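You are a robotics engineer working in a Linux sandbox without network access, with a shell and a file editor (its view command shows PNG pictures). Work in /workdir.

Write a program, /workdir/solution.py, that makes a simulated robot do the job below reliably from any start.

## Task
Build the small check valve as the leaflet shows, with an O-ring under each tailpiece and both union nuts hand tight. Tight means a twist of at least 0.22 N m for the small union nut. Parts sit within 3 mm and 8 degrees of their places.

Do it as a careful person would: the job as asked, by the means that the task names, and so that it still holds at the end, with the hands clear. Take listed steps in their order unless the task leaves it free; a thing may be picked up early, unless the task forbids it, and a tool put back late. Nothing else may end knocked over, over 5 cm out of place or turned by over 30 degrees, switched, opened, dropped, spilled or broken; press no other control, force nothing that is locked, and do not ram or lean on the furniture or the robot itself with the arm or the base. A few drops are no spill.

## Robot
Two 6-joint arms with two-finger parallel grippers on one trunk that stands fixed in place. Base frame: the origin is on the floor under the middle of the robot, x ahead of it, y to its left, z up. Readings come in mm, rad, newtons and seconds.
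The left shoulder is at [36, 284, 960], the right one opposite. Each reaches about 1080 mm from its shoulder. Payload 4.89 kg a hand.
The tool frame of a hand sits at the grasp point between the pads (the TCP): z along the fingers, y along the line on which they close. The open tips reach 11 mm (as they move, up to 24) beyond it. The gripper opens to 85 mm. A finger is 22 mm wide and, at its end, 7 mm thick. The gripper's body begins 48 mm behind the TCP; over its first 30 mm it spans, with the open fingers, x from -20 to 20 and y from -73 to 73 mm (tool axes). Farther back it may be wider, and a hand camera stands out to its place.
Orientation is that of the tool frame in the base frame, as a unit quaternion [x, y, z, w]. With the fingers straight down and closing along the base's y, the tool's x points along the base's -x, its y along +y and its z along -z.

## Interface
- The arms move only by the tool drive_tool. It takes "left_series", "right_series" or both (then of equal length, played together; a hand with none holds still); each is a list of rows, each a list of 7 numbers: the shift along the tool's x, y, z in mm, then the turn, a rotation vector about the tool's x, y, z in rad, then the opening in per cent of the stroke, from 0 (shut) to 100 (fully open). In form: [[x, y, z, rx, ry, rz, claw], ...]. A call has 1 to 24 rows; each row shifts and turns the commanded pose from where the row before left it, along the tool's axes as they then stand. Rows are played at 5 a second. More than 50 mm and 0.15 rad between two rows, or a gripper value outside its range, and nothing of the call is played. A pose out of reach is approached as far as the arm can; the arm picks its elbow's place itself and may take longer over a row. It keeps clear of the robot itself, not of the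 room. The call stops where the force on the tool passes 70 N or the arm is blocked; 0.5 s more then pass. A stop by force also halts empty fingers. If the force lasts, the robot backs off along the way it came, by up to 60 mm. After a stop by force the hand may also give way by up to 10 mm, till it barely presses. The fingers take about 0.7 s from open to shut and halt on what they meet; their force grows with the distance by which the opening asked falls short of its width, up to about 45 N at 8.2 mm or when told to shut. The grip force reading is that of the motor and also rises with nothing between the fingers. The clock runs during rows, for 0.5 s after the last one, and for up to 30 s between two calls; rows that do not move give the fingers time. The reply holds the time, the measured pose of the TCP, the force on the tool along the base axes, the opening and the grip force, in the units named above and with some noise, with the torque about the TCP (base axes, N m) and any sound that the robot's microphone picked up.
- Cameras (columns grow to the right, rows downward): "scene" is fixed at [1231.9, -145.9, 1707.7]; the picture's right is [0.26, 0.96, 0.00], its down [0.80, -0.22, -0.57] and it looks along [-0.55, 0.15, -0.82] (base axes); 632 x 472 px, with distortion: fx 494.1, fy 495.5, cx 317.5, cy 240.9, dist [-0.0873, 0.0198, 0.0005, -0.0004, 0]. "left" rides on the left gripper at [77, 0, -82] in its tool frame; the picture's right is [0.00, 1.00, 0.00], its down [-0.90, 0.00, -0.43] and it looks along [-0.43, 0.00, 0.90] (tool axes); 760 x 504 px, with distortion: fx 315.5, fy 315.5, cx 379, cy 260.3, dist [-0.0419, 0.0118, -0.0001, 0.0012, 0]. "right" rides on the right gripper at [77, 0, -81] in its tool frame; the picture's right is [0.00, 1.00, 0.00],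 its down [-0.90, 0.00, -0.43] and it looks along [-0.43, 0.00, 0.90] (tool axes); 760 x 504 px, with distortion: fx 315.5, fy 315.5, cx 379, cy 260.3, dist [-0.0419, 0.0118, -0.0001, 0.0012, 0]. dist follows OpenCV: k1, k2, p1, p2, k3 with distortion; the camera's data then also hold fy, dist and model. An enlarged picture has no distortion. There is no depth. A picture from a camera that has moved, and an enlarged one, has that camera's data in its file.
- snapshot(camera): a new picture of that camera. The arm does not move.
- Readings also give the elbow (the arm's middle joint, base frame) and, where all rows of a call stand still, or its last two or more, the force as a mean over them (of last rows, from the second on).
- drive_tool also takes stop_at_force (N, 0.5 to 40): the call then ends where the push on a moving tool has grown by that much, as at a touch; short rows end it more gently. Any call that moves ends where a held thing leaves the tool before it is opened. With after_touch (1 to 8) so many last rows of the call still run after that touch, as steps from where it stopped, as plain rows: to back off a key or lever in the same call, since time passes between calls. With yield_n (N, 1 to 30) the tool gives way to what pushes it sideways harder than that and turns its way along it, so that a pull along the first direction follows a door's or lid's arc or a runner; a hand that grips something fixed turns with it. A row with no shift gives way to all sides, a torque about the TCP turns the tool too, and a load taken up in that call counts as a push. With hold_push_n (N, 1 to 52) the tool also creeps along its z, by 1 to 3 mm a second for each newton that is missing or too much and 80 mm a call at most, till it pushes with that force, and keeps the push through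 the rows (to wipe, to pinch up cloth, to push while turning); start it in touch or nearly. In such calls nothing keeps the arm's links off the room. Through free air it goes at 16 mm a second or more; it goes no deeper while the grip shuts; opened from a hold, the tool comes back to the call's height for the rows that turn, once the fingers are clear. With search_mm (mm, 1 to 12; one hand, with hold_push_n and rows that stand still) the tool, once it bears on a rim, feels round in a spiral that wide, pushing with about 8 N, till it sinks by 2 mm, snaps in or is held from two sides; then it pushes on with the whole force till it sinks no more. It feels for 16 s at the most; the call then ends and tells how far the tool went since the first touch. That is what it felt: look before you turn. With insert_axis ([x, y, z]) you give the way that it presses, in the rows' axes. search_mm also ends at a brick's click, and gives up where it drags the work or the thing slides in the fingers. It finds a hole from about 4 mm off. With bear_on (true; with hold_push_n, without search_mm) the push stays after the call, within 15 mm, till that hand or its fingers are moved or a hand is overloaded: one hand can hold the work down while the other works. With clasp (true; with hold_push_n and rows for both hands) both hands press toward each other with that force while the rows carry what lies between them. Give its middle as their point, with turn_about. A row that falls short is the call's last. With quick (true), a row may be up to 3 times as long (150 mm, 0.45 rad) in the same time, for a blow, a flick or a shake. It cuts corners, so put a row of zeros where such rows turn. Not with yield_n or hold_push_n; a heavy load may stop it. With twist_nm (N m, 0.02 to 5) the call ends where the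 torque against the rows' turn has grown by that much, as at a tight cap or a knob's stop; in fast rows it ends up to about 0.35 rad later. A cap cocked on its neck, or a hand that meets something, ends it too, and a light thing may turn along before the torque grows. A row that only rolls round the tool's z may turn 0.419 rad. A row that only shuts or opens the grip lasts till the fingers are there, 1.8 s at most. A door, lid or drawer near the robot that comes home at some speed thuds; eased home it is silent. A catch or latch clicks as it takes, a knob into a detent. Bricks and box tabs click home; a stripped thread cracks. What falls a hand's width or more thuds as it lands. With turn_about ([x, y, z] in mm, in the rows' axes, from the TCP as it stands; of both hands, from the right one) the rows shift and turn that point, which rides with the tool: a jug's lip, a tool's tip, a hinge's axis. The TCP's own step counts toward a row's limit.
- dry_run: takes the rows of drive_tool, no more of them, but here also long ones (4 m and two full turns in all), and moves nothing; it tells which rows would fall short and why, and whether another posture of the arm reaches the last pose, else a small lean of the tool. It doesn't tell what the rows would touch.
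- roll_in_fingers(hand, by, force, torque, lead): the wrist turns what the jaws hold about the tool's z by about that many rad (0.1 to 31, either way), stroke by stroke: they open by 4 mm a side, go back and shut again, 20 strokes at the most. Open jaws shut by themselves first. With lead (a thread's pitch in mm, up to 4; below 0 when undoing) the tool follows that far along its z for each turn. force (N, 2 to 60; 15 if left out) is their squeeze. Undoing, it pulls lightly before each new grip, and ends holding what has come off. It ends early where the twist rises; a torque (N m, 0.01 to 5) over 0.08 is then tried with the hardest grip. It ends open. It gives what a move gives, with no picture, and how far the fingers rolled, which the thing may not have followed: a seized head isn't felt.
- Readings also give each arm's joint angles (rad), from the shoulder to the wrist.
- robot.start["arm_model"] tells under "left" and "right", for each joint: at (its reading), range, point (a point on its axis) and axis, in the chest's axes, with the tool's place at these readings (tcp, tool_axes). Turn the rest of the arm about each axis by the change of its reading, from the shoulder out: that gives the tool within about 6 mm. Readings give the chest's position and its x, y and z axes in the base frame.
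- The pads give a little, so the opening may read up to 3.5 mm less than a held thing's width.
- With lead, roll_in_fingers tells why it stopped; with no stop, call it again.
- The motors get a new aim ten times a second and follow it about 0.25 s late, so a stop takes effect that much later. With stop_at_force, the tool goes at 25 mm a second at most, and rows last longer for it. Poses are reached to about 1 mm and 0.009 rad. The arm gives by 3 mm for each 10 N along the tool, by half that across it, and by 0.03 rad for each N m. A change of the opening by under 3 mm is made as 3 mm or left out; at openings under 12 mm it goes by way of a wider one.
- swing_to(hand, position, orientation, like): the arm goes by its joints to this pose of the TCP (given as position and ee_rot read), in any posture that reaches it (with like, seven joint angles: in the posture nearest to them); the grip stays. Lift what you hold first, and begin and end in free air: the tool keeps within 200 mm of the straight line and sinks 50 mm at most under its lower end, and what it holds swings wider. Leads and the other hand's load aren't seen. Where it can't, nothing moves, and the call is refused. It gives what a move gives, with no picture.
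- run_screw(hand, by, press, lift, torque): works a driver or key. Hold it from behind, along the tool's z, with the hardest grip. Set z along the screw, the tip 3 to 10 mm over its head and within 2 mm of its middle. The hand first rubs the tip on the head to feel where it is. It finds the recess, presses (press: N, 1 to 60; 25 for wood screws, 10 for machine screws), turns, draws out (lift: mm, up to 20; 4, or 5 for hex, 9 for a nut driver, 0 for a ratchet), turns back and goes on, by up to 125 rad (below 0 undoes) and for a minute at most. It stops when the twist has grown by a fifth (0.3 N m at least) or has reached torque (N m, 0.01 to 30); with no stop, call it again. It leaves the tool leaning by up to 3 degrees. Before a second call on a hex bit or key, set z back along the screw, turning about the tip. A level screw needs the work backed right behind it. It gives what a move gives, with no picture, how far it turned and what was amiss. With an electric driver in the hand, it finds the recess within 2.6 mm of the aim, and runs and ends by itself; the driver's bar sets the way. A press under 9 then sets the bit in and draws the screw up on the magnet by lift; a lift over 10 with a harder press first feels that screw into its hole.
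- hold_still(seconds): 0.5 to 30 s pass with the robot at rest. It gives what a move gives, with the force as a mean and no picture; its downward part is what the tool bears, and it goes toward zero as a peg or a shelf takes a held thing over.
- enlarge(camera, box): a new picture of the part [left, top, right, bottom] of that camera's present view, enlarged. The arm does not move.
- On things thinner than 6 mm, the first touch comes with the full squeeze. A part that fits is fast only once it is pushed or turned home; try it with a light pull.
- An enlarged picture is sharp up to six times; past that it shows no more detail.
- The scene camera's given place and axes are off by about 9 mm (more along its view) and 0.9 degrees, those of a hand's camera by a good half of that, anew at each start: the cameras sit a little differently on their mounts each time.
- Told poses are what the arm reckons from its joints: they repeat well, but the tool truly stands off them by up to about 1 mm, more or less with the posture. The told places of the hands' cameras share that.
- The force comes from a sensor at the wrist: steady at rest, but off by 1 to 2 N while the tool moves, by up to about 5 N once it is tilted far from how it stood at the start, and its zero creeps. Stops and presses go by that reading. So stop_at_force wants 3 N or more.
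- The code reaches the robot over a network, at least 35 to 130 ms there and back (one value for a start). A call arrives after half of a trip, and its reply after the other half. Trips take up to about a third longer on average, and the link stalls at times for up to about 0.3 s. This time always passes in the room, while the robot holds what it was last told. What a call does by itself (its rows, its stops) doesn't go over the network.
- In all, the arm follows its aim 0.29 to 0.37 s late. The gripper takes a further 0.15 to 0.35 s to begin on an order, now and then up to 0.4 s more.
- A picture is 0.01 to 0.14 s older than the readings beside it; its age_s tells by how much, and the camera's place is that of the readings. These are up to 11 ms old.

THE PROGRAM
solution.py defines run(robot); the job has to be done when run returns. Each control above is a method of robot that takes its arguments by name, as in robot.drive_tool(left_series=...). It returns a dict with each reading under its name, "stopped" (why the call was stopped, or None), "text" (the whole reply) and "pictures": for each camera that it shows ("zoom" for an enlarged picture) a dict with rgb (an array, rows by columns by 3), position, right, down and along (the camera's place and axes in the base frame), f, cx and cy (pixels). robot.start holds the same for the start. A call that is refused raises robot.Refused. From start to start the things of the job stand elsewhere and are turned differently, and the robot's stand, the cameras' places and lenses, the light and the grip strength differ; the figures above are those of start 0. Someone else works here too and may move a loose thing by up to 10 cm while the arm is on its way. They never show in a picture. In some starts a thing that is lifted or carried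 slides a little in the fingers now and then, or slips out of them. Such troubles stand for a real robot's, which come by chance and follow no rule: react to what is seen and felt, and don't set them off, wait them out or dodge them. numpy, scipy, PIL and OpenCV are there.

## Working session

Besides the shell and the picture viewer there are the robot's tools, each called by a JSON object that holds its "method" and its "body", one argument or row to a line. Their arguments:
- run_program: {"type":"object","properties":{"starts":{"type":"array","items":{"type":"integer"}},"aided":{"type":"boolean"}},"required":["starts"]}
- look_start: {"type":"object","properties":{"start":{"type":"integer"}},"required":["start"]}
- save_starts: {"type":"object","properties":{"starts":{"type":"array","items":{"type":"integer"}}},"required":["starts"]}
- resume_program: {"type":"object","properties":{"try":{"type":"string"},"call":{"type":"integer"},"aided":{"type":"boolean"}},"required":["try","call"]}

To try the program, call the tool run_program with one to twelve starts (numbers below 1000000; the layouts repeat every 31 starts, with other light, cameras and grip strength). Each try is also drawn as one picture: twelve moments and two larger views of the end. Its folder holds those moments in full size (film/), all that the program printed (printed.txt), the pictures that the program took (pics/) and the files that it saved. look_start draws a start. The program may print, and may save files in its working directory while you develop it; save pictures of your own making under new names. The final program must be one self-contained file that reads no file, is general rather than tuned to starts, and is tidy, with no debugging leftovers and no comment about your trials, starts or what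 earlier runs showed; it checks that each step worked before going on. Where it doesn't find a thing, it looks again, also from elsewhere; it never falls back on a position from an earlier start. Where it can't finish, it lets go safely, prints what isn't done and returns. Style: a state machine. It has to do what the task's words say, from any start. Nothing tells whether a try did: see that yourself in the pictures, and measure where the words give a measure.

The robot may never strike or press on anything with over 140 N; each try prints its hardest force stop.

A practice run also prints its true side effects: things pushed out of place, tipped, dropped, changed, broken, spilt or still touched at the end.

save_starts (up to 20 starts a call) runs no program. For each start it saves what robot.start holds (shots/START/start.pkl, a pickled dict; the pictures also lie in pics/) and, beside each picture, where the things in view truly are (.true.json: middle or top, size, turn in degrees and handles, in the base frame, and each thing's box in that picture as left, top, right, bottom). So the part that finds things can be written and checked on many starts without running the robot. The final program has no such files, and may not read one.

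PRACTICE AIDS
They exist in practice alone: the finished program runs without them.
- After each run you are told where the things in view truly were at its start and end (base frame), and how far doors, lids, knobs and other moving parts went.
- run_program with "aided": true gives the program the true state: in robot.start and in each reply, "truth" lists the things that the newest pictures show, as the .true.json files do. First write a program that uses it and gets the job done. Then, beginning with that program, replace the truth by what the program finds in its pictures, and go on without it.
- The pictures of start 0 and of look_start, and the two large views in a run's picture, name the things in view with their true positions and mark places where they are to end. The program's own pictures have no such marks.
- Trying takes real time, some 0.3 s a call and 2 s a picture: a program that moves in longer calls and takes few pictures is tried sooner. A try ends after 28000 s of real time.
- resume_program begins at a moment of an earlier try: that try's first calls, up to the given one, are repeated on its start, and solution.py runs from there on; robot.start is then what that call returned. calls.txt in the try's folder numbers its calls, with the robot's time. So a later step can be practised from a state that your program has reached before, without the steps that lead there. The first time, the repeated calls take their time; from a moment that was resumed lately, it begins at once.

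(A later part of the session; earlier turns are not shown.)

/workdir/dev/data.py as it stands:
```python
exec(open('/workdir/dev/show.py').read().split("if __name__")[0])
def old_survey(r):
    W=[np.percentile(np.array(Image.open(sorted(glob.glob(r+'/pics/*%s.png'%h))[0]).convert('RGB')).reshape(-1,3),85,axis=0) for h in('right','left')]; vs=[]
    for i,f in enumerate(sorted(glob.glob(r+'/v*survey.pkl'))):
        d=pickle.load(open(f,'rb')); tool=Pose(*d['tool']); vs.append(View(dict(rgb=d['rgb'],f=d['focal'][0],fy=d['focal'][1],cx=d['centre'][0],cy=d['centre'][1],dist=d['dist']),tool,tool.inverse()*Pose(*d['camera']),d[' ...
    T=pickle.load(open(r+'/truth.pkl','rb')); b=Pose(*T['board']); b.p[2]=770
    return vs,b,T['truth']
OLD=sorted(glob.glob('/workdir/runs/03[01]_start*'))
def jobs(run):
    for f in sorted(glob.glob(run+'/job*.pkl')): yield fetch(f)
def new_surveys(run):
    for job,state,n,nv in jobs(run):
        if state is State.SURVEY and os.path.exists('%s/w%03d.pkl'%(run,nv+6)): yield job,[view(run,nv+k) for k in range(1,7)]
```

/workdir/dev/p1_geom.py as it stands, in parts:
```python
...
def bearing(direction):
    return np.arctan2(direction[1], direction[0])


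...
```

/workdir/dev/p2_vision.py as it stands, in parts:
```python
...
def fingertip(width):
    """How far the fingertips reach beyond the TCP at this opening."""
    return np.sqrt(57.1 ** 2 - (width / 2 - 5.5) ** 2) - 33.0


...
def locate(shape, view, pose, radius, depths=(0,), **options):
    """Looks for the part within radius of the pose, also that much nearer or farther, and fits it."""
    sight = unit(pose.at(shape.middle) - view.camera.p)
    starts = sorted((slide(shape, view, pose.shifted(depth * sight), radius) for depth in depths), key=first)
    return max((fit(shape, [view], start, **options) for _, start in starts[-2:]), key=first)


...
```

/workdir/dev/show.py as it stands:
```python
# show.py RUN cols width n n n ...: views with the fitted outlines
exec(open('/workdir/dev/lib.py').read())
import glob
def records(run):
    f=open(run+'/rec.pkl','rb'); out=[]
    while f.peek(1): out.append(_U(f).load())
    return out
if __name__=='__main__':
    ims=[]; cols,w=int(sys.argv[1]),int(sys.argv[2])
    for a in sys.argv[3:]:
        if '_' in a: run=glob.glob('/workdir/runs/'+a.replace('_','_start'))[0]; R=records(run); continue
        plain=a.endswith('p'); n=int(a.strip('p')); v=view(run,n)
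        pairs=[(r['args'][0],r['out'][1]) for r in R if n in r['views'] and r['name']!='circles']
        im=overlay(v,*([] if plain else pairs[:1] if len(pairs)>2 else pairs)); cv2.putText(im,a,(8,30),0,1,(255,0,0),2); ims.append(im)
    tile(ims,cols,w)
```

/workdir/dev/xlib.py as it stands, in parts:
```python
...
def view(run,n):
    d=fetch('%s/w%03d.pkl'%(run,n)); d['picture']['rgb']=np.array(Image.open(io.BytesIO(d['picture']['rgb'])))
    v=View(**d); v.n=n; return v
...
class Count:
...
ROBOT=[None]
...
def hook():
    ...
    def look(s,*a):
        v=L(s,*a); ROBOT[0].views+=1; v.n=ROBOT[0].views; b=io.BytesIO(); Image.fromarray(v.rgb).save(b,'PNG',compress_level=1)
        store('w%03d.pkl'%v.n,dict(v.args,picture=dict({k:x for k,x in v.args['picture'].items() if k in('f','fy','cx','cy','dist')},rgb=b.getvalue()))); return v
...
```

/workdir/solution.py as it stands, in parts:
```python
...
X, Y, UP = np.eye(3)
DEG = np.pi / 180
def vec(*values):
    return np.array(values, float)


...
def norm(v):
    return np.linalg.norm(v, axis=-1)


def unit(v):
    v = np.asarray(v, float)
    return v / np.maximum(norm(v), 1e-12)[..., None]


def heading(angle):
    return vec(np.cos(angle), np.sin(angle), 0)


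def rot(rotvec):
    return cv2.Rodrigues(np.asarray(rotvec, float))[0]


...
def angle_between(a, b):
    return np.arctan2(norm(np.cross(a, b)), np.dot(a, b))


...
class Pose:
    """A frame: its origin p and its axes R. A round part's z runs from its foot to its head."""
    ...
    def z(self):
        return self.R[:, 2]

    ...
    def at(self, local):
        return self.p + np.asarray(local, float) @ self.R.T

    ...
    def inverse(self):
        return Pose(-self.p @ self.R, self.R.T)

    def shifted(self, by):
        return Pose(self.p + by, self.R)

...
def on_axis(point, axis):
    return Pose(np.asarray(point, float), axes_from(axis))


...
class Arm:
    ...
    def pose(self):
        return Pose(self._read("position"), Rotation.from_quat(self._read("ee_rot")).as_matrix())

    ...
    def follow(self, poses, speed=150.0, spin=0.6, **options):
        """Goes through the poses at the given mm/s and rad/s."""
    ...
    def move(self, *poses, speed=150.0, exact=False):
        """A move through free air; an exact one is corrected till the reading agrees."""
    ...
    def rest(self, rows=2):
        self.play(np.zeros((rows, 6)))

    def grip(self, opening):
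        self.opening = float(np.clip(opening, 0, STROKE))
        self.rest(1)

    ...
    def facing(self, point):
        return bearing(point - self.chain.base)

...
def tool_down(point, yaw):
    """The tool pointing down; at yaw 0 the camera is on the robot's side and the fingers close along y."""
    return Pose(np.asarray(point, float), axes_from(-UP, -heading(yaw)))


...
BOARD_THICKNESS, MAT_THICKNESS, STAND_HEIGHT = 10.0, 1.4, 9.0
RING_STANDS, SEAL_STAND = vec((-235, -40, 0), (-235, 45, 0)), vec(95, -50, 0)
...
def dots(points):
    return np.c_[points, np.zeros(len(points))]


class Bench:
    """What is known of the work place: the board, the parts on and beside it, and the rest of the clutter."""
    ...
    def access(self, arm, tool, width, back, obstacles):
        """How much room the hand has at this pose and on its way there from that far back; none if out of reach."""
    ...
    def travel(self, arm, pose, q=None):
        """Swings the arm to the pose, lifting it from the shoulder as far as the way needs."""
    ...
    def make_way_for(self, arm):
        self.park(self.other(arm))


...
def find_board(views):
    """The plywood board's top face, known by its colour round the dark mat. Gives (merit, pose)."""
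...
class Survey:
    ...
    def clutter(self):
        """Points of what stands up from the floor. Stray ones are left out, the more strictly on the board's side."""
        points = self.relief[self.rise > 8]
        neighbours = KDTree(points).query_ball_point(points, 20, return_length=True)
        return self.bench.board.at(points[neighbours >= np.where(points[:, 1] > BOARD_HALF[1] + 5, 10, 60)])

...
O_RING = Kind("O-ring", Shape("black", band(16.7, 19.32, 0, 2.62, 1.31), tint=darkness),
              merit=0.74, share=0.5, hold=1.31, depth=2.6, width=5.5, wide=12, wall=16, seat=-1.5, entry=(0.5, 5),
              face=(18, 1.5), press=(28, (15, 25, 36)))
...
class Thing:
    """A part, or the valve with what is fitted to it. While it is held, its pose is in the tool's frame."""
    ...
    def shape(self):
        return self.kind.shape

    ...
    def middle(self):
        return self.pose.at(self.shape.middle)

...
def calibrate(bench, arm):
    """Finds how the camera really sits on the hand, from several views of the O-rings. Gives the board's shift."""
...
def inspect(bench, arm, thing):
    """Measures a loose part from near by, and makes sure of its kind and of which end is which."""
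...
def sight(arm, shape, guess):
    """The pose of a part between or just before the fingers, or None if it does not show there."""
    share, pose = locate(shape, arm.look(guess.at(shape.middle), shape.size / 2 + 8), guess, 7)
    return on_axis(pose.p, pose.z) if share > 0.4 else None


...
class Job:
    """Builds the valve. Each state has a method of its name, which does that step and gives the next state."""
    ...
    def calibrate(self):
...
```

View /tmp/a.png

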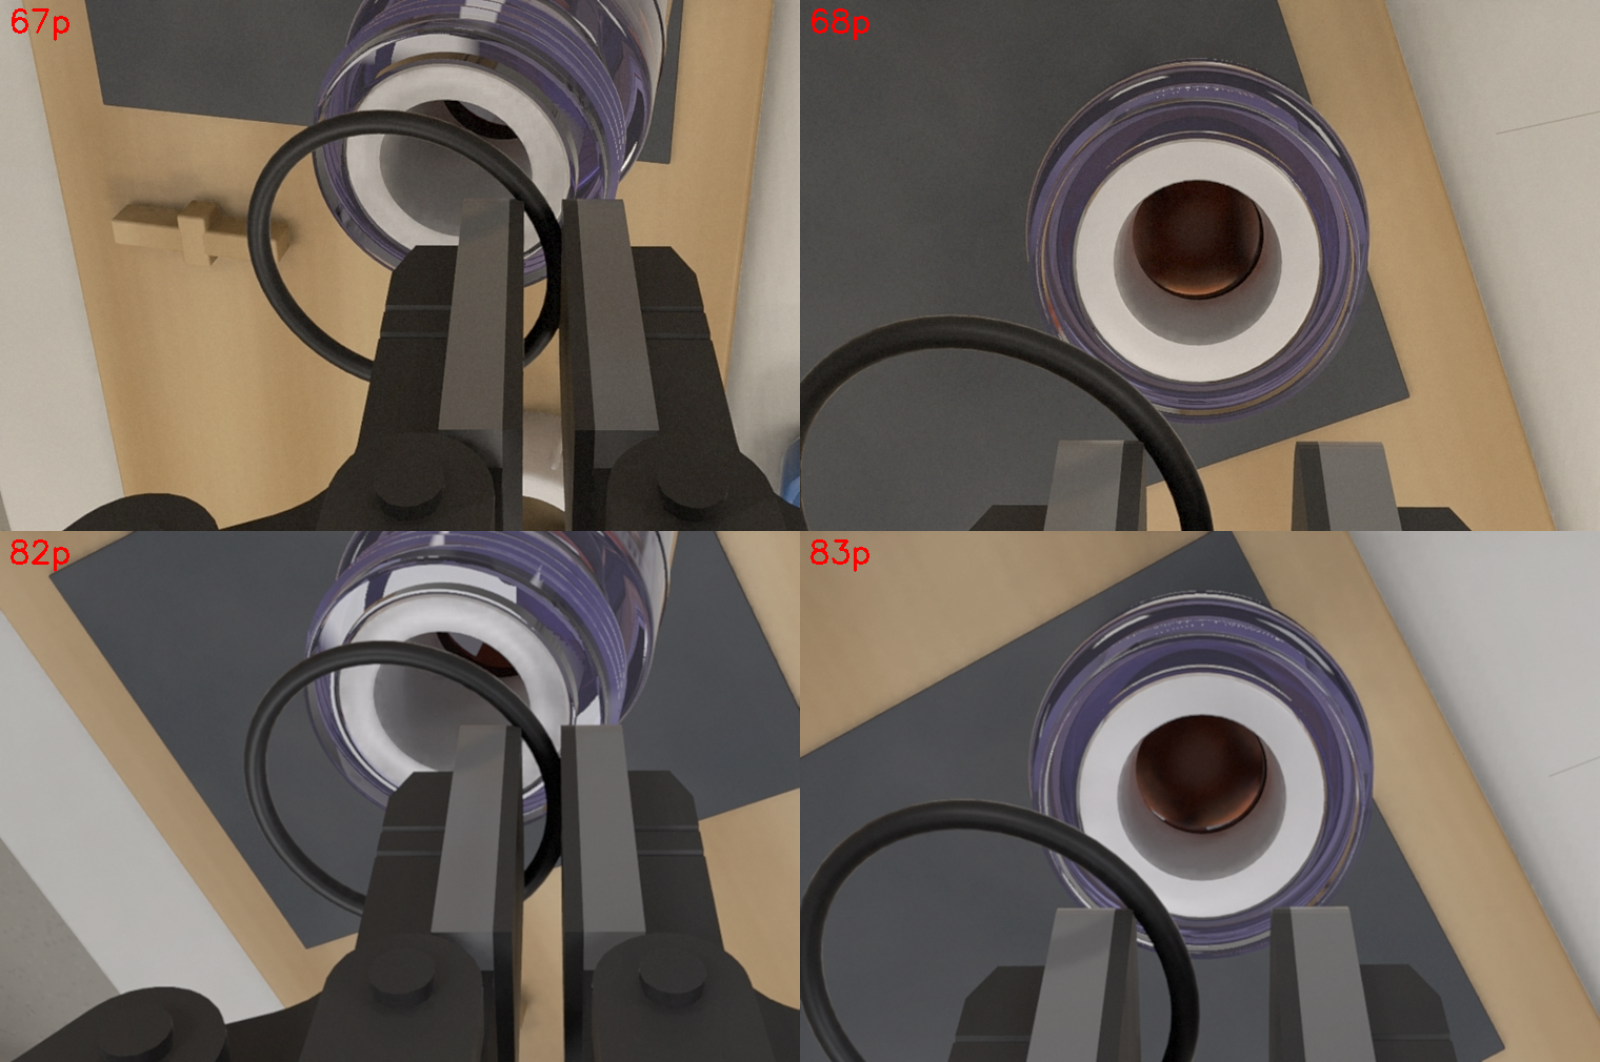

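```bash
cd /workdir && sed -n '/^def locate/,/^def find_circles/p' dev/p2_vision.py && cat > dev/x_ring.py <<'E'

def run(robot):
    hook(); ROBOT[0]=r=Count(robot); rng=np.random.default_rng(int(abs(robot.start['left_position'][0]*977+robot.start['right_position'][1]*131)))
    job=Job(r); merit,board=find_board([a.look() for a in job.arms]); bench=Bench(board,job.arms); arm=job.arms[int(board.p[1]<0)]
    bench.make_way_for(arm); h=calibrate(bench,arm); bench.board=bench.board.shifted(h)
    bench.clutter=bench.clutter[:1]
    stands=bench.board.at(RING_STANDS+STAND_HEIGHT*UP)
    def T(p): return [(np.round(vec(*t['centre'])-p).tolist(),t['tilt']) for t in r.truth if t['name']=='thin o-ring' and norm(vec(*t['centre'])-p)<45]
    def grasp(mid,az,th,d):
        y=heading(az); R0=np.column_stack([np.cross(y,-UP),y,-UP]); sgn=1
        if R0[:,0]@heading(arm.facing(mid))>0: R0=R0@rot(UP*np.pi); sgn=-1
        if th==0:
            R=R0@rot(X*10*DEG*-sgn); 
            if R[:,2]@y>0: R=R0@rot(X*10*DEG*sgn)
            return Pose(mid+16*y+R[:,2]*(d-fingertip(12)),R)
        R=R0@rot(Y*th*DEG); t=np.tan(th*DEG)
        half=(d/t+d*t)/2; rad=18-(16.7-np.sqrt(16.7**2-half**2))/2
        corner=mid+rad*y-d*UP-R0[:,0]*(d/t-d*t)/2
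        return Pose(corner-R@vec(-11,0,fingertip(8)),R)
    variants=[(45,3),(30,3),(20,3),(30,2.2),(45,2.2),(20,2.2),(12,2.6)]
    for i,stand in enumerate(stands):
        ring=Thing(O_RING,on_axis(stand,UP)); arm.grip(12); inspect(bench,arm,ring); ring.pose=on_axis(ring.pose.p,UP); home=ring.middle.copy()
        for th,d in [variants[k] for k in rng.permutation(len(variants))]+[(0,2.6)]*3*i:
            try:
                for _ in range(30):
                    az=rng.uniform(-45,45)*DEG+np.pi*rng.integers(2); tool=grasp(ring.middle,az,th,d)
                    if bench.access(arm,tool,12,25,dots(bench.clutter))>2 and tool.z@heading(arm.facing(home))>-0.1: break
                assert th==0 or tool.R[2,0]>0
                bench.travel(arm,tool.shifted(25*UP)); arm.rest(1)
                share,seen=locate(O_RING.shape,arm.look(ring.middle,40),ring.pose,8,firmness=(1,10))
                if share<.6 or angle_between(seen.z,UP)>.15: print('lost',share,T(home)); break
                tool=grasp(ring.middle,az,th,d)
                arm.move(tool.shifted(8*UP),speed=40,exact=True); arm.move(tool,speed=20,exact=True); dz=(arm.pose.p-tool.p)[2]
                h0=arm.pose.inverse()*ring.pose
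                arm.grip(0); w=arm.width
                arm.follow([arm.pose.shifted(25*UP)],40); arm.rest(10)
                seen=sight(arm,O_RING.shape,arm.pose*h0); tr=T(home+25*UP)
                if not seen or arm.width<1.5: print((th,d),'MISSED',w,arm.width,T(home)); arm.grip(12); inspect(bench,arm,ring); continue
                h=arm.pose.inverse()*seen; mid=h.at(O_RING.shape.middle); w2=arm.width
                s='%s dz %.1f w %.1f %.1f d %s tilt %.0f (true %s)'%((th,d),dz,w,w2,(seen.at(O_RING.shape.middle)-(arm.pose*h0).at(O_RING.shape.middle)).round(1),angle_between(seen.z,UP)/DEG,tr[0][1] if tr else '')
                goal=Pose(home+3*UP-tool.R@mid,tool.R); arm.move(goal,speed=30,exact=True); exp=arm.pose.at(mid)-3*UP
                arm.grip(12); arm.move(arm.pose.shifted(25*UP),speed=60); arm.rest(1)
                v=arm.look(home+8*UP,42); sh,p=locate(O_RING.shape,v,on_axis(exp-O_RING.shape.middle,UP),7,firmness=(1,10))
                tr=T(home)
                if tr and tr[0][0][2]>10:
                    arm.move(goal.shifted(3.3*unit((tool.p-home)@tool.R[:,1]*tool.R[:,1])),speed=30,exact=True); t0=r.t
                    for k in range(12):
                        arm.rest(20); arm.look(home,30); tr=T(home)
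                        if tr[0][0][2]<1.2: break
                    print(s,'STUCK for %.0f s'%(r.t-t0),tr); arm.move(arm.pose.shifted(25*UP),speed=60)
                else: print(s,'-> %.2f'%sh,((p.at(O_RING.shape.middle)-exp)@np.c_[heading(az),heading(az+np.pi/2)]).round(1))
                inspect(bench,arm,ring); ring.pose=on_axis(np.r_[ring.middle[:2],home[2]]-O_RING.shape.middle,UP)
            except Setback as e: print('setback',e); break
E
cat dev/p[0-9]_*.py dev/xlib.py dev/x_ring.py > solution.py; python3 -c "
exec(open('solution.py').read())
R0=tool_down(0*UP,0).R; print((R0@rot(Y*.5)).round(2))"
```

```text
def locate(shape, view, pose, radius, depths=(0,), **options):
    """Looks for the part within radius of the pose, also that much nearer or farther, and fits it."""
    sight = unit(pose.at(shape.middle) - view.camera.p)
    starts = sorted((slide(shape, view, pose.shifted(depth * sight), radius) for depth in depths), key=first)
    return max((fit(shape, [view], start, **options) for _, start in starts[-2:]), key=first)


def triangulate(eyes, points, slack=0.02):
    """The point nearest to all sight lines; along each line its own guess counts a little."""
    holds = [np.eye(3) - (1 - slack) * np.outer(*[unit(point - eye)] * 2) for eye, point in zip(eyes, points)]
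    return np.linalg.solve(sum(holds), sum(hold @ point for hold, point in zip(holds, points)))


def measure(shape, views, guess, radius):
    """The part's pose from pictures of different sides, within radius of a guess: (share of edges found, pose)."""
    found = [locate(shape, view, guess, radius, reaches=(3, 2))[1] for view in views]
    middle = triangulate([view.camera.p for view in views], [pose.at(shape.middle) for pose in found])
    return fit(shape, views, guess.shifted(middle - guess.at(shape.middle)), reaches=(4, 3, 2, 1.2, 0.7, 0.4, 0.3))


def find_circles(views, circles, frame, span):
[[-0.88  0.   -0.48]
 [ 0.    1.    0.  ]
 [ 0.48  0.   -0.88]]
```

```bash
cd /workdir && python3 - <<'E'
s=open('dev/x_ring.py').read()
s=s.replace("if R0[:,0]@heading(arm.facing(mid))>0: R0=R0@rot(UP*np.pi); sgn=-1","if R0[:,0]@heading(arm.facing(mid)+np.pi/2*arm.outward)>0: R0=R0@rot(UP*np.pi); sgn=-1")
s=s.replace("tool.z@heading(arm.facing(home))>-0.1","tool.z@heading(arm.facing(home))>-0.35")
open('dev/x_ring.py','w').write(s)
E
cat dev/p[0-9]_*.py dev/xlib.py dev/x_ring.py > solution.py; grep "PRINT\|!!\|==" runs/040_start94/log.txt | sed -n 14,200p | cut -c1-150 | tr '\n' ';' | sed 's/ == / /g'
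```

```text
212 362s CHECK seat seal;218 370s FETCH carrier;234 399s INSERT carrier;246 417s CHECK carrier;252 424s PRESS carrier;257 436s    !!  snap;261 441s FETCH O-ring;277 461s INSERT O-ring;291 481s CHECK O-ring;297 489s PRESS O-ring;301 497s    !! stopped in row 15 (right hand): the force on the tool changed by as mu snap;306 504s FETCH tailpiece;321 528s INSERT tailpiece;333 545s CHECK tailpiece;339 553s FETCH union nut;354 577s INSERT union nut;377 611s PRINT insert: no body is at [728. -79. 824.];377 611s RECOVER union nut;387 630s SURVEY union nut;411 669s STAND union nut;411 669s CHECK union nut;417 695s FETCH union nut;433 719s INSERT union nut;434 721s    !! stopped in row 8 (right hand): the held thing left the tool; the comma thud;434 721s PRINT insert: the right arm was stopped: stopped in row 8 (right hand): the held thing left the tool; the commanded pose is now the measured ;434 721s RECOVER union nut;437 728s SURVEY union nut;458 759s STAND union nut;458 759s CHECK union nut;464 787s FETCH union nut;480 815s INSERT union nut;493 839s CHECK union nut;499 847s SCREW union nut;538 912s TIGHTEN union nut;563 962s    !! stopped in row 20 (left hand): the torque grew by the amount asked; th ;572 973s PRINT nut tight at 0.37 N m;572 973s TURN_OVER O-ring;591 1019s STAND O-ring;597 1028s FETCH O-ring;612 1048s INSERT O-ring;626 1067s CHECK O-ring;632 1076s PRESS O-ring;639 1087s    !! stopped in row 15 (left hand): the force on the tool changed by as muc snap;644 1094s FETCH tailpiece;659 1117s INSERT tailpiece;671 1132s CHECK tailpiece;677 1140s FETCH union nut;701 1183s FETCH union nut;716 1208s INSERT union nut;733 1234s CHECK union nut;739 1242s SCREW union nut;791 1325s TIGHTEN union nut;813 1363s    !! stopped in row 2 (left hand): the torque grew by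 the amount asked; the ;820 1372s PRINT nut tight at 0.39 N m;820 1372s TURN_OVER ;841 1427s STAND ;847 1436s PRINT stand: no body is at [731. -52. 851.];847 1436s RECOVER ;850 1444s SURVEY ;874 1485s STAND ;886 1511s PRINT stand: the fingers met something on their way to the body;886 1511s RECOVER ;890 1520s SURVEY ;911 1552s PRINT survey: the valve's body is not in sight;911 1552s RECOVER ;915 1564s SURVEY ;936 1597s STAND ;948 1624s PRINT stand: the fingers met something on their way to the body;948 1624s RECOVER ;952 1634s SURVEY ;975 1674s STAND ;996 1720s STAND ;1003 1731s PRINT stand: no body is at [741. -40. 807.];1003 1731s FINISH ;
```

{"method": "run_program", "body": {
  "starts": [62,65,68,70,73,74],
  "aided": true
}}

```text
start 62: the program ran to its end; ended at 515 s after 366 calls; force stops 0; side effects: none; picture: runs/041_start62/film.png
truly, at the start (base frame, mm): clear valve body middle [707.0, 201.0, 785.0], turned 179.0 degrees; grey ball cage middle [867.0, 45.0, 795.0], turned 73.0 degrees; orange check ball middle [568.0, 25.0, 781.0], turned -104.0 degrees; thick seat seal middle [795.0, -60.0, 781.0], turned 0.0 degrees; small tailpiece middle [591.0, -102.0, 783.0], turned -156.0 degrees; small tailpiece middle [499.0, -114.0, 781.0], turned 12.0 degrees; white seat carrier middle [561.0, 102.0, 778.0], turned 173.0 degrees; thin o-ring middle [465.0, 35.0, 780.0], turned 0.0 degrees; small union nut middle [856.0, -48.0, 782.0], turned -6.0 degrees; thin o-ring middle [465.0, -50.0, 780.0], turned 0.0 degrees; small union nut middle [967.0, -110.0, 779.0], turned 156.0 degrees; inlet union nut middle [495.0, 248.0, 791.0], turned -114.0 degrees; clear check valve middle [550.0, 224.0, 791.0], turned 66.0 degrees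; inlet tailpiece middle [478.0, 256.0, 791.0], turned 66.0 degrees; outlet union nut middle [606.0, 199.0, 791.0], turned 66.0 degrees; outlet tailpiece middle [623.0, 191.0, 791.0], turned -114.0 degrees
truly, at the end (base frame, mm): clear valve body middle [707.0, 201.0, 785.0], turned 179.0 degrees; grey ball cage middle [866.0, 45.0, 795.0], turned 73.0 degrees; orange check ball middle [567.0, 25.0, 781.0], turned -104.0 degrees; thick seat seal middle [794.0, -60.0, 781.0], turned 0.0 degrees; small tailpiece middle [590.0, -102.0, 783.0], turned -156.0 degrees; small tailpiece middle [499.0, -118.0, 780.0], turned 12.0 degrees; white seat carrier middle [561.0, 102.0, 773.0], turned 172.0 degrees; thin o-ring middle [464.0, 23.0, 776.0], turned -14.0 degrees; small union nut middle [855.0, -48.0, 782.0], turned -6.0 degrees; thin o-ring middle [466.0, -51.0, 780.0], turned 5.0 degrees; small union nut middle [967.0, -110.0, 778.0], turned 157.0 degrees; clear check valve middle [550.0, 224.0, 791.0], turned 66.0 degrees; outlet union nut middle [606.0, 199.0, 791.0], turned 66.0 degrees; outlet tailpiece middle [623.0, 191.0, 791.0], turned -114.0 degrees; inlet union nut middle [495.0, 248.0, 791.0], turned -114.0 degrees; inlet tailpiece middle [478.0, 256.0, 791.0], turned 66.0 degrees
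(20, 3) dz 1.0 w 2.0 2.0 d [-0.9 -3.9  3.1] tilt 11 (true 11) -> 1.00 [ 0.6 -0.5]
(45, 2.2) dz 0.9 w 2.0 2.0 d [ 0.3 -0.5  2.7] tilt 5 (true 4) -> 1.00 [ 0.1 -0.1]
(12, 2.6) MISSED 0.0 0.0 [([2.0, -5.0, -0.0], 0)]
(20, 2.2) dz 0.3 w 2.4 2.4 d [ 0.5 -2.2  0.8] tilt 3 (true 2) -> 1.00 [0.3 0. ]
(30, 3) MISSED 0.0 0.0 [([-3.0, -5.0, -0.0], 0)]
(30, 2.2) dz -0.2 w 2.4 2.4 d [-0.4  1.7  0.7] tilt 1 (true 1) -> 1.00 [0.5 0. ]
(45, 3) dz 1.3 w 2.0 2.0 d [ 0.2 -0.4  5.2] tilt 11 (true 23) -> 1.00 [-0.6 -1.7]
(30, 2.2) dz 1.0 w 2.0 2.0 d [-0.4 -2.8  5.5] tilt 15 (true 18) -> 1.00 [-0.2  0.3]
(30, 3) dz 1.3 w 2.8 2.8 d [ 0.9 -0.5  6.5] tilt 12 (true 15) -> 1.00 [-0.6  0.1]
(45, 2.2) dz 1.1 w 2.0 2.0 d [-0.4 -1.8  3.5] tilt 5 (true 9) -> 1.00 [ 0.3 -0.6]
(20, 3) MISSED 0.0 0.0 [([-1.0, -2.0, -0.0], 0)]
(45, 3) dz 0.1 w 2.0 2.0 d [ 0.5 -1.1  0. ] tilt 2 (true 1) -> 1.00 [ 0.1 -0.2]
(20, 2.2) MISSED 0.0 0.0 [([0.0, -11.0, -4.0], 15)]
lost 1.0 [([0.0, -11.0, -4.0], 15)]

start 65: the program ran to its end; ended at 286 s after 182 calls; force stops 0; side effects: none; picture: runs/041_start65/film.png
truly, at the start (base frame, mm): clear valve body middle [767.0, -38.0, 823.0], turned -87.0 degrees; grey ball cage middle [933.0, -129.0, 795.0], turned -157.0 degrees; orange check ball middle [713.0, -128.0, 783.0], turned 158.0 degrees; thick seat seal middle [845.0, -160.0, 781.0], turned 0.0 degrees; small tailpiece middle [592.0, -35.0, 783.0], turned 7.0 degrees; small tailpiece middle [588.0, -216.0, 780.0], turned -166.0 degrees; white seat carrier middle [620.0, -117.0, 783.0], turned -164.0 degrees; thin o-ring middle [515.0, -65.0, 780.0], turned 0.0 degrees; small union nut middle [920.0, -65.0, 782.0], turned 0.0 degrees; thin o-ring middle [515.0, -150.0, 780.0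], turned 0.0 degrees; small union nut middle [937.0, -227.0, 777.0], turned -57.0 degrees; valve leaflet middle [574.0, 377.0, 893.0], turned 1.0 degrees; red desk sign middle [829.0, 246.0, 807.0], turned -16.0 degrees; desk sign back leaf middle [835.0, 265.0, 807.0], turned to 0.0 degrees (shut -20.0, open 0.0); clear check valve middle [600.0, 124.0, 791.0], turned 66.0 degrees; outlet union nut middle [656.0, 99.0, 791.0], turned 66.0 degrees
truly, at the end (base frame, mm): clear valve body middle [767.0, -38.0, 823.0], turned -87.0 degrees; grey ball cage middle [933.0, -129.0, 795.0], turned -157.0 degrees; orange check ball middle [713.0, -128.0, 783.0], turned 158.0 degrees; thick seat seal middle [845.0, -160.0, 781.0], turned 0.0 degrees; small tailpiece middle [592.0, -35.0, 783.0], turned 7.0 degrees; small tailpiece middle [588.0, -216.0, 780.0], turned -166.0 degrees; white seat carrier middle [620.0, -117.0, 783.0], turned -164.0 degrees; thin o-ring middle [529.0, -64.0, 777.0], turned -31.0 degrees; small union nut middle [920.0, -65.0, 782.0], turned 0.0 degrees; thin o-ring middle [531.0, -159.0, 777.0], turned 68.0 degrees; small union nut middle [937.0, -227.0, 777.0], turned -57.0 degrees; clear check valve middle [600.0, 124.0, 791.0], turned 66.0 degrees; outlet union nut middle [656.0, 99.0, 791.0], turned 66.0 degrees; outlet tailpiece middle [673.0, 91.0, 791.0], turned -114.0 degrees; inlet union nut middle [545.0, 148.0, 791.0], turned -114.0 degrees; plywood valve board middle [750.0, -110.0, 769.0], turned 0.0 degrees
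truly, parts that move: desk sign back leaf turns from -20 (shut) to 0 (open) degrees: 0 at the start, 0 to 0 on the way, 0 at the end
(30, 2.2) dz -0.1 w 2.6 2.6 d [ 0.1 -2.2  0.7] tilt 6 (true 5) -> 1.00 [ 0.3 -0.7]
(30, 3) MISSED 0.0 0.0 [([16.0, -9.0, -4.0], 17)]
lost 1.0 [([16.0, -9.0, -4.0], 17)]
(20, 2.2) MISSED 1.3 0.6 [([1.0, -4.0, 22.0], 2)]
(30, 2.2) dz -0.1 w 1.9 1.9 d [-0.6 -1.1  0.2] tilt 5 (true 4) -> 1.00 [ 0.5 -0.6]
(30, 3) dz 1.1 w 2.6 2.6 d [ 2.  -0.9  2.8] tilt 9 (true 11) -> 1.00 [0.4 0.6]
(12, 2.6) MISSED 0.0 0.0 [([14.0, 1.0, -4.0], 18)]
lost 1.0 [([14.0, 1.0, -4.0], 18)]

start 68: the program ran to its end; ended at 525 s after 349 calls; force stops 0; side effects: none; picture: runs/041_start68/film.png
truly, at the start (base frame, mm): clear valve body middle [536.0, 149.0, 785.0], turned 39.0 degrees; grey ball cage middle [867.0, -40.0, 795.0], turned -94.0 degrees; orange check ball middle [704.0, -83.0, 783.0], turned -75.0 degrees; thick seat seal middle [795.0, -60.0, 781.0], turned 0.0 degrees; small tailpiece middle [481.0, 98.0, 780.0], turned -16.0 degrees; small tailpiece middle [408.0, 58.0, 780.0], turned -88.0 degrees; white seat carrier middle [570.0, -70.0, 783.0], turned 77.0 degrees; thin o-ring middle [465.0, 35.0, 780.0], turned 0.0 degrees; small union nut middle [860.0, 32.0, 782.0], turned 98.0 degrees; thin o-ring middle [465.0, -50.0, 780.0], turned 0.0 degrees; small union nut middle [1002.0, -14.0, 777.0], turned 37.0 degrees; clear check valve middle [551.0, 224.0, 791.0], turned 66.0 degrees; outlet union nut middle [607.0, 200.0, 791.0], turned 66.0 degrees; outlet tailpiece middle [624.0, 192.0, 791.0], turned -114.0 degrees; inlet union nut middle [495.0, 249.0, 791.0], turned -114.0 degrees; inlet tailpiece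 middle [478.0, 256.0, 791.0], turned 66.0 degrees
truly, at the end (base frame, mm): clear valve body middle [536.0, 149.0, 785.0], turned 39.0 degrees; grey ball cage middle [867.0, -40.0, 795.0], turned -94.0 degrees; orange check ball middle [704.0, -83.0, 783.0], turned -76.0 degrees; thick seat seal middle [795.0, -60.0, 781.0], turned 0.0 degrees; small tailpiece middle [481.0, 98.0, 780.0], turned -16.0 degrees; small tailpiece middle [408.0, 58.0, 780.0], turned -88.0 degrees; white seat carrier middle [572.0, 27.0, 783.0], turned 85.0 degrees; thin o-ring middle [466.0, 35.0, 780.0], turned -25.0 degrees; small union nut middle [860.0, 32.0, 782.0], turned 98.0 degrees; thin o-ring middle [465.0, -58.0, 776.0], turned -5.0 degrees; small union nut middle [1002.0, -14.0, 777.0], turned 37.0 degrees; clear check valve middle [551.0, 224.0, 791.0], turned 66.0 degrees; outlet union nut middle [607.0, 200.0, 791.0], turned 66.0 degrees; outlet tailpiece middle [624.0, 192.0, 791.0], turned -114.0 degrees; inlet union nut middle [495.0, 249.0, 791.0], turned -114.0 degrees; inlet tailpiece middle [478.0, 256.0, 791.0], turned 66.0 degrees
(12, 2.6) MISSED 0.0 0.0 [([-1.0, -4.0, 0.0], 0)]
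(45, 2.2) dz 0.2 w 2.1 2.1 d [-0.3 -0.2  0. ] tilt 2 (true 1) -> 1.00 [ 0.6 -1.3]
(20, 3) MISSED 0.0 0.0 [([1.0, -8.0, -4.0], 15)]
lost 1.0 [([1.0, -8.0, -4.0], 15)]
(12, 2.6) MISSED 0.0 0.0 [([-1.0, -4.0, -0.0], 0)]
(20, 3) dz 0.4 w 2.3 2.3 d [ 0.4 -0.8  0.3] tilt 5 (true 4) -> 1.00 [0.6 0.1]
(45, 3) MISSED 0.0 0.0 [([1.0, 0.0, -0.0], 0)]
(45, 2.2) dz 0.8 w 2.3 2.3 d [ 0.5 -2.5  3.6] tilt 9 (true 11) -> 1.00 [ 0.1 -0.6]
(30, 2.2) dz 0.9 w 2.1 2.1 d [-0.5 -1.9  3.6] tilt 11 (true 11) -> 1.00 [0.2 0.4]
(20, 2.2) dz 0.5 w 2.1 2.1 d [ 0.6 -2.   0.7] tilt 4 (true 3) -> 1.00 [ 1.5 -0.6]
(30, 3) MISSED 0.0 0.0 [([2.0, 3.0, 1.0], 15)]
(0, 2.6) dz 0.2 w 5.7 5.7 d [0.3 0.3 0.1] tilt 0 (true 0) STUCK for 19 s [([-3.0, -2.0, -0.0], 0)]
(0, 2.6) dz 0.0 w 6.1 6.1 d [ 0.1  0.4 -0.4] tilt 1 (true 1) -> 1.00 [ 0.  -0.2]
(0, 2.6) dz -0.1 w 6.3 6.3 d [-0.4  0.2 -0.1] tilt 1 (true 1) -> 1.00 [1.2 0.2]

start 70: the program ran to its end; ended at 353 s after 227 calls; force stops 0; side effects: none; picture: runs/041_start70/film.png
truly, at the start (base frame, mm): clear valve body middle [690.0, 101.0, 784.0], turned 178.0 degrees; grey ball cage middle [750.0, -137.0, 796.0], turned 167.0 degrees; orange check ball middle [644.0, -161.0, 783.0], turned 130.0 degrees; thick seat seal middle [795.0, -160.0, 781.0], turned 0.0 degrees; small tailpiece middle [535.0, -4.0, 780.0], turned 107.0 degrees; small tailpiece middle [533.0, -111.0, 783.0], turned 143.0 degrees; white seat carrier middle [697.0, -113.0, 785.0], turned 103.0 degrees; thin o-ring middle [465.0, -65.0, 780.0], turned 0.0 degrees; small union nut middle [856.0, -53.0, 782.0], turned -108.0 degrees; thin o-ring middle [465.0, -150.0, 780.0], turned 0.0 degrees; small union nut middle [949.0, -127.0, 782.0], turned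 20.0 degrees; inlet tailpiece middle [478.0, 156.0, 791.0], turned 66.0 degrees; inlet union nut middle [495.0, 148.0, 791.0], turned -114.0 degrees; valve leaflet middle [524.0, 316.0, 893.0], turned 1.0 degrees; plywood valve board middle [700.0, -110.0, 769.0], turned 0.0 degrees; clear check valve middle [550.0, 124.0, 791.0], turned 66.0 degrees
truly, at the end (base frame, mm): clear valve body middle [690.0, 101.0, 784.0], turned 178.0 degrees; grey ball cage middle [750.0, -137.0, 796.0], turned 167.0 degrees; orange check ball middle [644.0, -161.0, 783.0], turned 130.0 degrees; thick seat seal middle [795.0, -160.0, 781.0], turned 0.0 degrees; small tailpiece middle [535.0, -4.0, 780.0], turned 107.0 degrees; small tailpiece middle [605.0, -59.0, 783.0], turned 149.0 degrees; white seat carrier middle [697.0, -113.0, 785.0], turned 102.0 degrees; thin o-ring middle [458.0, -73.0, 778.0], turned 14.0 degrees; small union nut middle [856.0, -53.0, 782.0], turned -109.0 degrees; thin o-ring middle [470.0, -193.0, 771.0], turned -152.0 degrees; small union nut middle [949.0, -127.0, 782.0], turned 20.0 degrees; clear check valve middle [550.0, 124.0, 791.0], turned 66.0 degrees; inlet union nut middle [495.0, 148.0, 791.0], turned -114.0 degrees; inlet tailpiece middle [478.0, 156.0, 791.0], turned 66.0 degrees; outlet union nut middle [606.0, 99.0, 791.0], turned 66.0 degrees; outlet tailpiece middle [623.0, 91.0, 791.0], turned -114.0 degrees
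(20, 2.2) MISSED 1.2 1.2 [([0.0, -1.0, 24.0], 1)]
(12, 2.6) MISSED 0.0 0.0 [([5.0, -43.0, -10.0], 0)]
setback no O-ring is at [ 464. -151.  781.]
(30, 2.2) dz 0.0 w 1.6 1.6 d [ 0.1  0.9 -0.4] tilt 3 (true 2) -> 1.00 [-0.2  0.5]
(45, 3) dz 0.8 w 2.4 2.4 d [ 2.  -0.1  0.4] tilt 6 (true 7) -> 1.00 [1.8 1.4]
(30, 3) dz 0.3 w 2.4 2.0 d [ 0.6 -0.6 -1.2] tilt 3 (true 0) -> 1.00 [0.3 0.4]
(20, 2.2) MISSED 1.2 1.2 [([0.0, -1.0, 25.0], 1)]
(45, 2.2) dz 0.0 w 2.0 2.0 d [ 0.  -0.1 -0.9] tilt 3 (true 1) -> 1.00 [0.1 0.2]
(12, 2.6) dz 0.5 w 1.6 1.6 d [-1.  -2.3 -0.2] tilt 3 (true 2) -> 1.00 [ 0.1 -0.2]
(20, 3) MISSED 0.8 0.0 [([-7.0, -8.0, -3.0], 22)]
lost 1.0 [([-7.0, -8.0, -3.0], 22)]

start 73: the program ran to its end; ended at 448 s after 283 calls; force stops 0; side effects: none; picture: runs/041_start73/film.png
truly, at the start (base frame, mm): clear valve body middle [705.0, 89.0, 823.0], turned -27.0 degrees; grey ball cage middle [792.0, 54.0, 795.0], turned -143.0 degrees; orange check ball middle [612.0, 151.0, 771.0], turned -121.0 degrees; thick seat seal middle [795.0, -10.0, 781.0], turned 0.0 degrees; small tailpiece middle [549.0, 104.0, 783.0], turned 137.0 degrees; small tailpiece middle [689.0, -47.0, 784.0], turned -35.0 degrees; white seat carrier middle [582.0, 41.0, 783.0], turned -93.0 degrees; thin o-ring middle [465.0, 85.0, 780.0], turned 0.0 degrees; small union nut middle [870.0, 85.0, 782.0], turned 0.0 degrees; thin o-ring middle [465.0, 0.0, 780.0], turned 0.0 degrees; small union nut middle [969.0, -18.0, 782.0], turned -41.0 degrees; clear check valve middle [550.0, 274.0, 791.0], turned 66.0 degrees; inlet union nut middle [495.0, 298.0, 791.0], turned -114.0 degrees; outlet union nut middle [606.0, 249.0, 791.0], turned 66.0 degrees; inlet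 tailpiece middle [478.0, 306.0, 791.0], turned 66.0 degrees; outlet tailpiece middle [623.0, 241.0, 791.0], turned -114.0 degrees
truly, at the end (base frame, mm): clear valve body middle [705.0, 89.0, 823.0], turned -27.0 degrees; grey ball cage middle [792.0, 54.0, 795.0], turned -143.0 degrees; orange check ball middle [612.0, 151.0, 771.0], turned -121.0 degrees; thick seat seal middle [795.0, -10.0, 781.0], turned 0.0 degrees; small tailpiece middle [549.0, 104.0, 783.0], turned 137.0 degrees; small tailpiece middle [689.0, -47.0, 784.0], turned -36.0 degrees; white seat carrier middle [582.0, 41.0, 783.0], turned -94.0 degrees; thin o-ring middle [459.0, 90.0, 779.0], turned 29.0 degrees; small union nut middle [870.0, 85.0, 782.0], turned 0.0 degrees; thin o-ring middle [455.0, 12.0, 777.0], turned 107.0 degrees; small union nut middle [969.0, -18.0, 782.0], turned -42.0 degrees; inlet union nut middle [495.0, 298.0, 791.0], turned -114.0 degrees; clear check valve middle [550.0, 274.0, 791.0], turned 66.0 degrees; inlet tailpiece middle [478.0, 306.0, 791.0], turned 66.0 degrees; outlet union nut middle [606.0, 249.0, 791.0], turned 66.0 degrees; outlet tailpiece middle [623.0, 241.0, 791.0], turned -114.0 degrees
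(20, 2.2) dz 1.0 w 2.4 2.4 d [0.1 1.2 3.5] tilt 8 (true 8) -> 1.00 [-0.2 -0.2]
(20, 3) MISSED 0.0 0.0 [([1.0, 6.0, 0.0], 0)]
(45, 2.2) dz -0.2 w 2.4 2.4 d [-0.6  1.7 -0.8] tilt 2 (true 0) -> 1.00 [0.6 0.2]
(30, 3) MISSED 0.0 0.0 [([-0.0, -3.0, 0.0], 0)]
(30, 2.2) dz 0.8 w 2.0 1.5 d [0.  1.3 1. ] tilt 2 (true 2) -> 1.00 [-0.1 -0.3]
(12, 2.6) MISSED 0.0 0.0 [([-10.0, 12.0, -3.0], 18)]
lost 1.0 [([-10.0, 12.0, -3.0], 18)]
(45, 2.2) dz 0.5 w 2.0 2.0 d [-1.3 -0.8 -0.3] tilt 4 (true 3) -> 1.00 [0.6 0.6]
(45, 3) dz 1.2 w 2.0 2.0 d [-2.3 -0.9  2.7] tilt 8 (true 15) -> 1.00 [1.6 1.3]
(20, 2.2) dz 0.5 w 2.0 2.0 d [-0.5 -0.9  1.5] tilt 2 (true 3) -> 1.00 [0.2 0.3]
(20, 3) MISSED 0.0 0.0 [([-6.0, 5.0, -2.0], 26)]
lost 1.0 [([-6.0, 5.0, -2.0], 26)]

start 74: the program ran to its end; ended at 401 s after 263 calls; force stops 0; side effects: none; picture: runs/041_start74/film.png
truly, at the start (base frame, mm): clear valve body middle [724.0, -42.0, 823.0], turned -27.0 degrees; grey ball cage middle [799.0, -97.0, 796.0], turned -13.0 degrees; orange check ball middle [656.0, -111.0, 781.0], turned -33.0 degrees; thick seat seal middle [845.0, -160.0, 781.0], turned 0.0 degrees; small tailpiece middle [598.0, -23.0, 783.0], turned 0.0 degrees; small tailpiece middle [598.0, -217.0, 780.0], turned 58.0 degrees; white seat carrier middle [736.0, -137.0, 785.0], turned -165.0 degrees; thin o-ring middle [515.0, -65.0, 780.0], turned 0.0 degrees; small union nut middle [903.0, -148.0, 782.0], turned -100.0 degrees; thin o-ring middle [515.0, -150.0, 780.0], turned 0.0 degrees; small union nut middle [939.0, -62.0, 782.0], turned -69.0 degrees; inlet tailpiece middle [528.0, 156.0, 791.0], turned 66.0 degrees; inlet union nut middle [545.0, 148.0, 791.0], turned -114.0 degrees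; clear check valve middle [600.0, 124.0, 791.0], turned 66.0 degrees; valve leaflet middle [572.0, 373.0, 893.0], turned 1.0 degrees; outlet union nut middle [656.0, 99.0, 791.0], turned 66.0 degrees
truly, at the end (base frame, mm): clear valve body middle [724.0, -42.0, 823.0], turned -27.0 degrees; grey ball cage middle [799.0, -97.0, 796.0], turned -12.0 degrees; orange check ball middle [656.0, -111.0, 781.0], turned -33.0 degrees; thick seat seal middle [845.0, -160.0, 781.0], turned 0.0 degrees; small tailpiece middle [598.0, -23.0, 783.0], turned 0.0 degrees; small tailpiece middle [598.0, -217.0, 780.0], turned 58.0 degrees; white seat carrier middle [736.0, -137.0, 785.0], turned -165.0 degrees; thin o-ring middle [516.0, -75.0, 776.0], turned 9.0 degrees; small union nut middle [903.0, -148.0, 782.0], turned -100.0 degrees; thin o-ring middle [530.0, -145.0, 777.0], turned -14.0 degrees; small union nut middle [939.0, -62.0, 782.0], turned -69.0 degrees; clear check valve middle [600.0, 124.0, 791.0], turned 66.0 degrees; outlet union nut middle [656.0, 99.0, 791.0], turned 66.0 degrees; plywood valve board middle [750.0, -110.0, 769.0], turned 0.0 degrees; outlet tailpiece middle [673.0, 91.0, 791.0], turned -114.0 degrees; inlet union nut middle [545.0, 148.0, 791.0], turned -114.0 degrees
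(30, 3) MISSED 0.0 0.0 [([-0.0, -1.0, -1.0], 0)]
(45, 3) MISSED 0.0 0.0 [([5.0, 7.0, -1.0], 29)]
lost 1.0 [([5.0, 7.0, -1.0], 29)]
(45, 2.2) dz 0.1 w 2.3 2.3 d [ 0.2  0.9 -0.2] tilt 8 (true 0) -> 1.00 [-0.   1.3]
(30, 2.2) dz 0.6 w 2.0 2.0 d [-0.1  0.3  1.6] tilt 3 (true 2) -> 1.00 [-0.3 -0.1]
(12, 2.6) MISSED 0.0 0.0 [([-0.0, -1.0, -1.0], 0)]
(20, 3) dz 1.0 w 2.0 2.0 d [-2.4 -3.5  3.2] tilt 13 (true 17) -> 1.00 [-0.3  0.3]
(20, 2.2) dz 0.6 w 2.0 2.0 d [-0.3 -0.4  2.7] tilt 3 (true 3) -> 1.00 [-0.3  0.2]
(30, 3) dz 1.1 w 2.0 2.0 d [ 2.3 -3.4  3.3] tilt 5 (true 9) -> 1.00 [0.3 0. ]
(45, 3) MISSED 0.0 0.0 [([1.0, -9.0, -5.0], 15)]
lost 0.98717946 [([1.0, -9.0, -5.0], 15)]
```

```bash
cd /workdir && cat > /tmp/m.py <<'E'
exec(open('/workdir/dev/data.py').read())
rows=[]
for s in (62,94,65,67,68,69,70,71,72,73,74,77):
    run='/workdir/runs/040_start%d'%s; R=records(run)
    for i,r in enumerate(R):
        if r['name']=='locate' and r['by']=='pick' and r['args'][0] is O_RING.shape:
            v=view(run,r['views'][0]); mid=r['out'][1].at(O_RING.shape.middle); t=v.tool
            tip=t.p+t.z*((mid-t.p)[2]/t.z[2]); az=bearing(tip-mid)/DEG
            tr=min((x for x in r['truth'] if x['name']=='thin o-ring'),key=lambda x:norm(vec(*x['centre'])-mid),default=None)
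            nx=[x for x in R[i+1:i+6] if x['by']=='sight']
            ws=[view(run,x['views'][0]).width for x in nx]
            h=[(view(run,x['views'][0]).tool.inverse()*x['out'][1]).at(O_RING.shape.middle).round(1) for x in nx]
            rows.append((round((az-(tr['yaw'] if tr else 0))%30,1),s,r['views'][0],round(az,1),tr and tr['yaw'],round(mid[2]),round(angle_between(t.z,-UP)/DEG),ws,h[-1:]))
for r in sorted(rows,key=first): print(*r)
E
python3 /tmp/m.py
```

```text
0.0 69 96 -180.0 0.0 780 10 [6.3, 6.3] [array([ -0.3, -15.7,  23.2])]
0.2 72 85 -179.8 0.0 780 11 [6.5, 6.0] [array([  1.1, -14.3,  26.1])]
0.6 70 88 -179.4 0.0 781 10 [6.4, 6.4] [array([  0.2, -15.9,  24.3])]
0.8 67 71 30.8 0.0 781 10 [6.1, 6.1] [array([  0.1, -15.5,  23.9])]
0.9 72 150 46.9 76.0 904 10 [] []
3.6 73 89 -0.4 -64.0 877 9 [5.3, 5.3] [array([ -0.2, -15.7,  24.3])]
7.5 71 72 75.5 -82.0 877 1 [6.0, 6.0] [array([  0.2, -15.9,  22. ])]
10.1 69 105 150.1 -130.0 877 0 [5.6, 5.6] [array([  0.2, -15.9,  23.2])]
12.0 65 156 119.0 107.0 905 10 [] []
12.3 65 123 119.3 107.0 905 10 [] []
12.3 72 161 58.3 76.0 904 20 [] []
12.9 70 71 12.9 0.0 781 10 [5.6, 5.6] [array([  0.1, -16.1,  24.1])]
13.7 71 125 73.7 None 761 1 [6.0, 6.0] [array([  0.1, -16. ,  22. ])]
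14.1 74 78 164.1 0.0 781 10 [5.6, 5.6] [array([  0.3, -15.9,  24.1])]
14.1 77 74 164.1 0.0 781 10 [5.7, 5.7] [array([  0.5, -15.4,  24.4])]
14.2 73 80 164.2 0.0 780 10 [5.5, 5.5] [array([  0. , -15.5,  24.6])]
14.7 72 172 60.7 76.0 904 20 [] []
14.8 62 107 14.8 0.0 780 20 [5.6, 5.2] [array([  0.1, -14.7,  25.9])]
14.9 73 63 164.9 0.0 781 10 [5.3, 5.3] [array([  0.2, -15.6,  24.7])]
15.4 71 63 165.4 0.0 781 10 [5.6, 5.6] [array([  0.3, -15.5,  25.1])]
15.5 74 95 165.5 None 781 10 [5.6, 5.6] [array([  0.3, -15.7,  24.7])]
15.9 72 139 61.9 76.0 904 10 [] []
16.4 68 113 16.4 0.0 781 10 [5.7, 5.2] [array([ -0. , -15.7,  24.1])]
16.5 65 103 16.5 0.0 780 10 [5.8, 5.8] [array([ -0.1, -15.8,  24.6])]
17.0 71 108 17.0 0.0 780 10 [5.6, 5.6] [array([ -0.2, -15.7,  24.8])]
17.1 72 94 119.1 -108.0 877 0 [5.2, 5.2] [array([  0.2, -15.8,  23.5])]
17.2 69 79 167.2 0.0 780 20 [5.2, 5.2] [array([ -0.1, -14.9,  25.4])]
18.8 73 106 106.8 -122.0 772 2 [] []
25.0 65 112 132.0 107.0 904 10 [] []
25.3 94 71 175.3 0.0 780 10 [6.4, 6.4] [array([  0.2, -15.4,  25.8])]
26.2 65 145 133.2 107.0 905 10 [] []
26.4 72 130 26.4 0.0 781 10 [6.5, 6.0] [array([  0. , -15.5,  24.5])]
26.7 65 134 133.7 107.0 905 10 [] []
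27.8 73 117 107.8 -100.0 773 3 [5.3, 5.3] [array([ -0. , -15.9,  23.5])]
28.8 65 67 179.8 1.0 781 11 [6.4, 6.4] [array([ -0.1, -15.8,  23.4])]
29.1 62 71 149.1 0.0 781 10 [6.4, 6.0] [array([  0.1, -15.7,  24.4])]
29.2 72 183 45.2 76.0 904 20 [] []
29.4 68 77 179.4 0.0 780 10 [6.3, 6.3] [array([  0. , -16. ,  23.9])]
29.6 67 118 29.6 0.0 781 10 [6.1, 6.1] [array([  0.1, -15.5,  24. ])]
29.7 77 110 -0.3 0.0 780 10 [6.5, 6.0] [array([ -0.7, -15.1,  25.7])]
29.9 94 138 29.9 0.0 781 10 [6.1, 6.1] [array([  0.2, -15.6,  25.5])]
```

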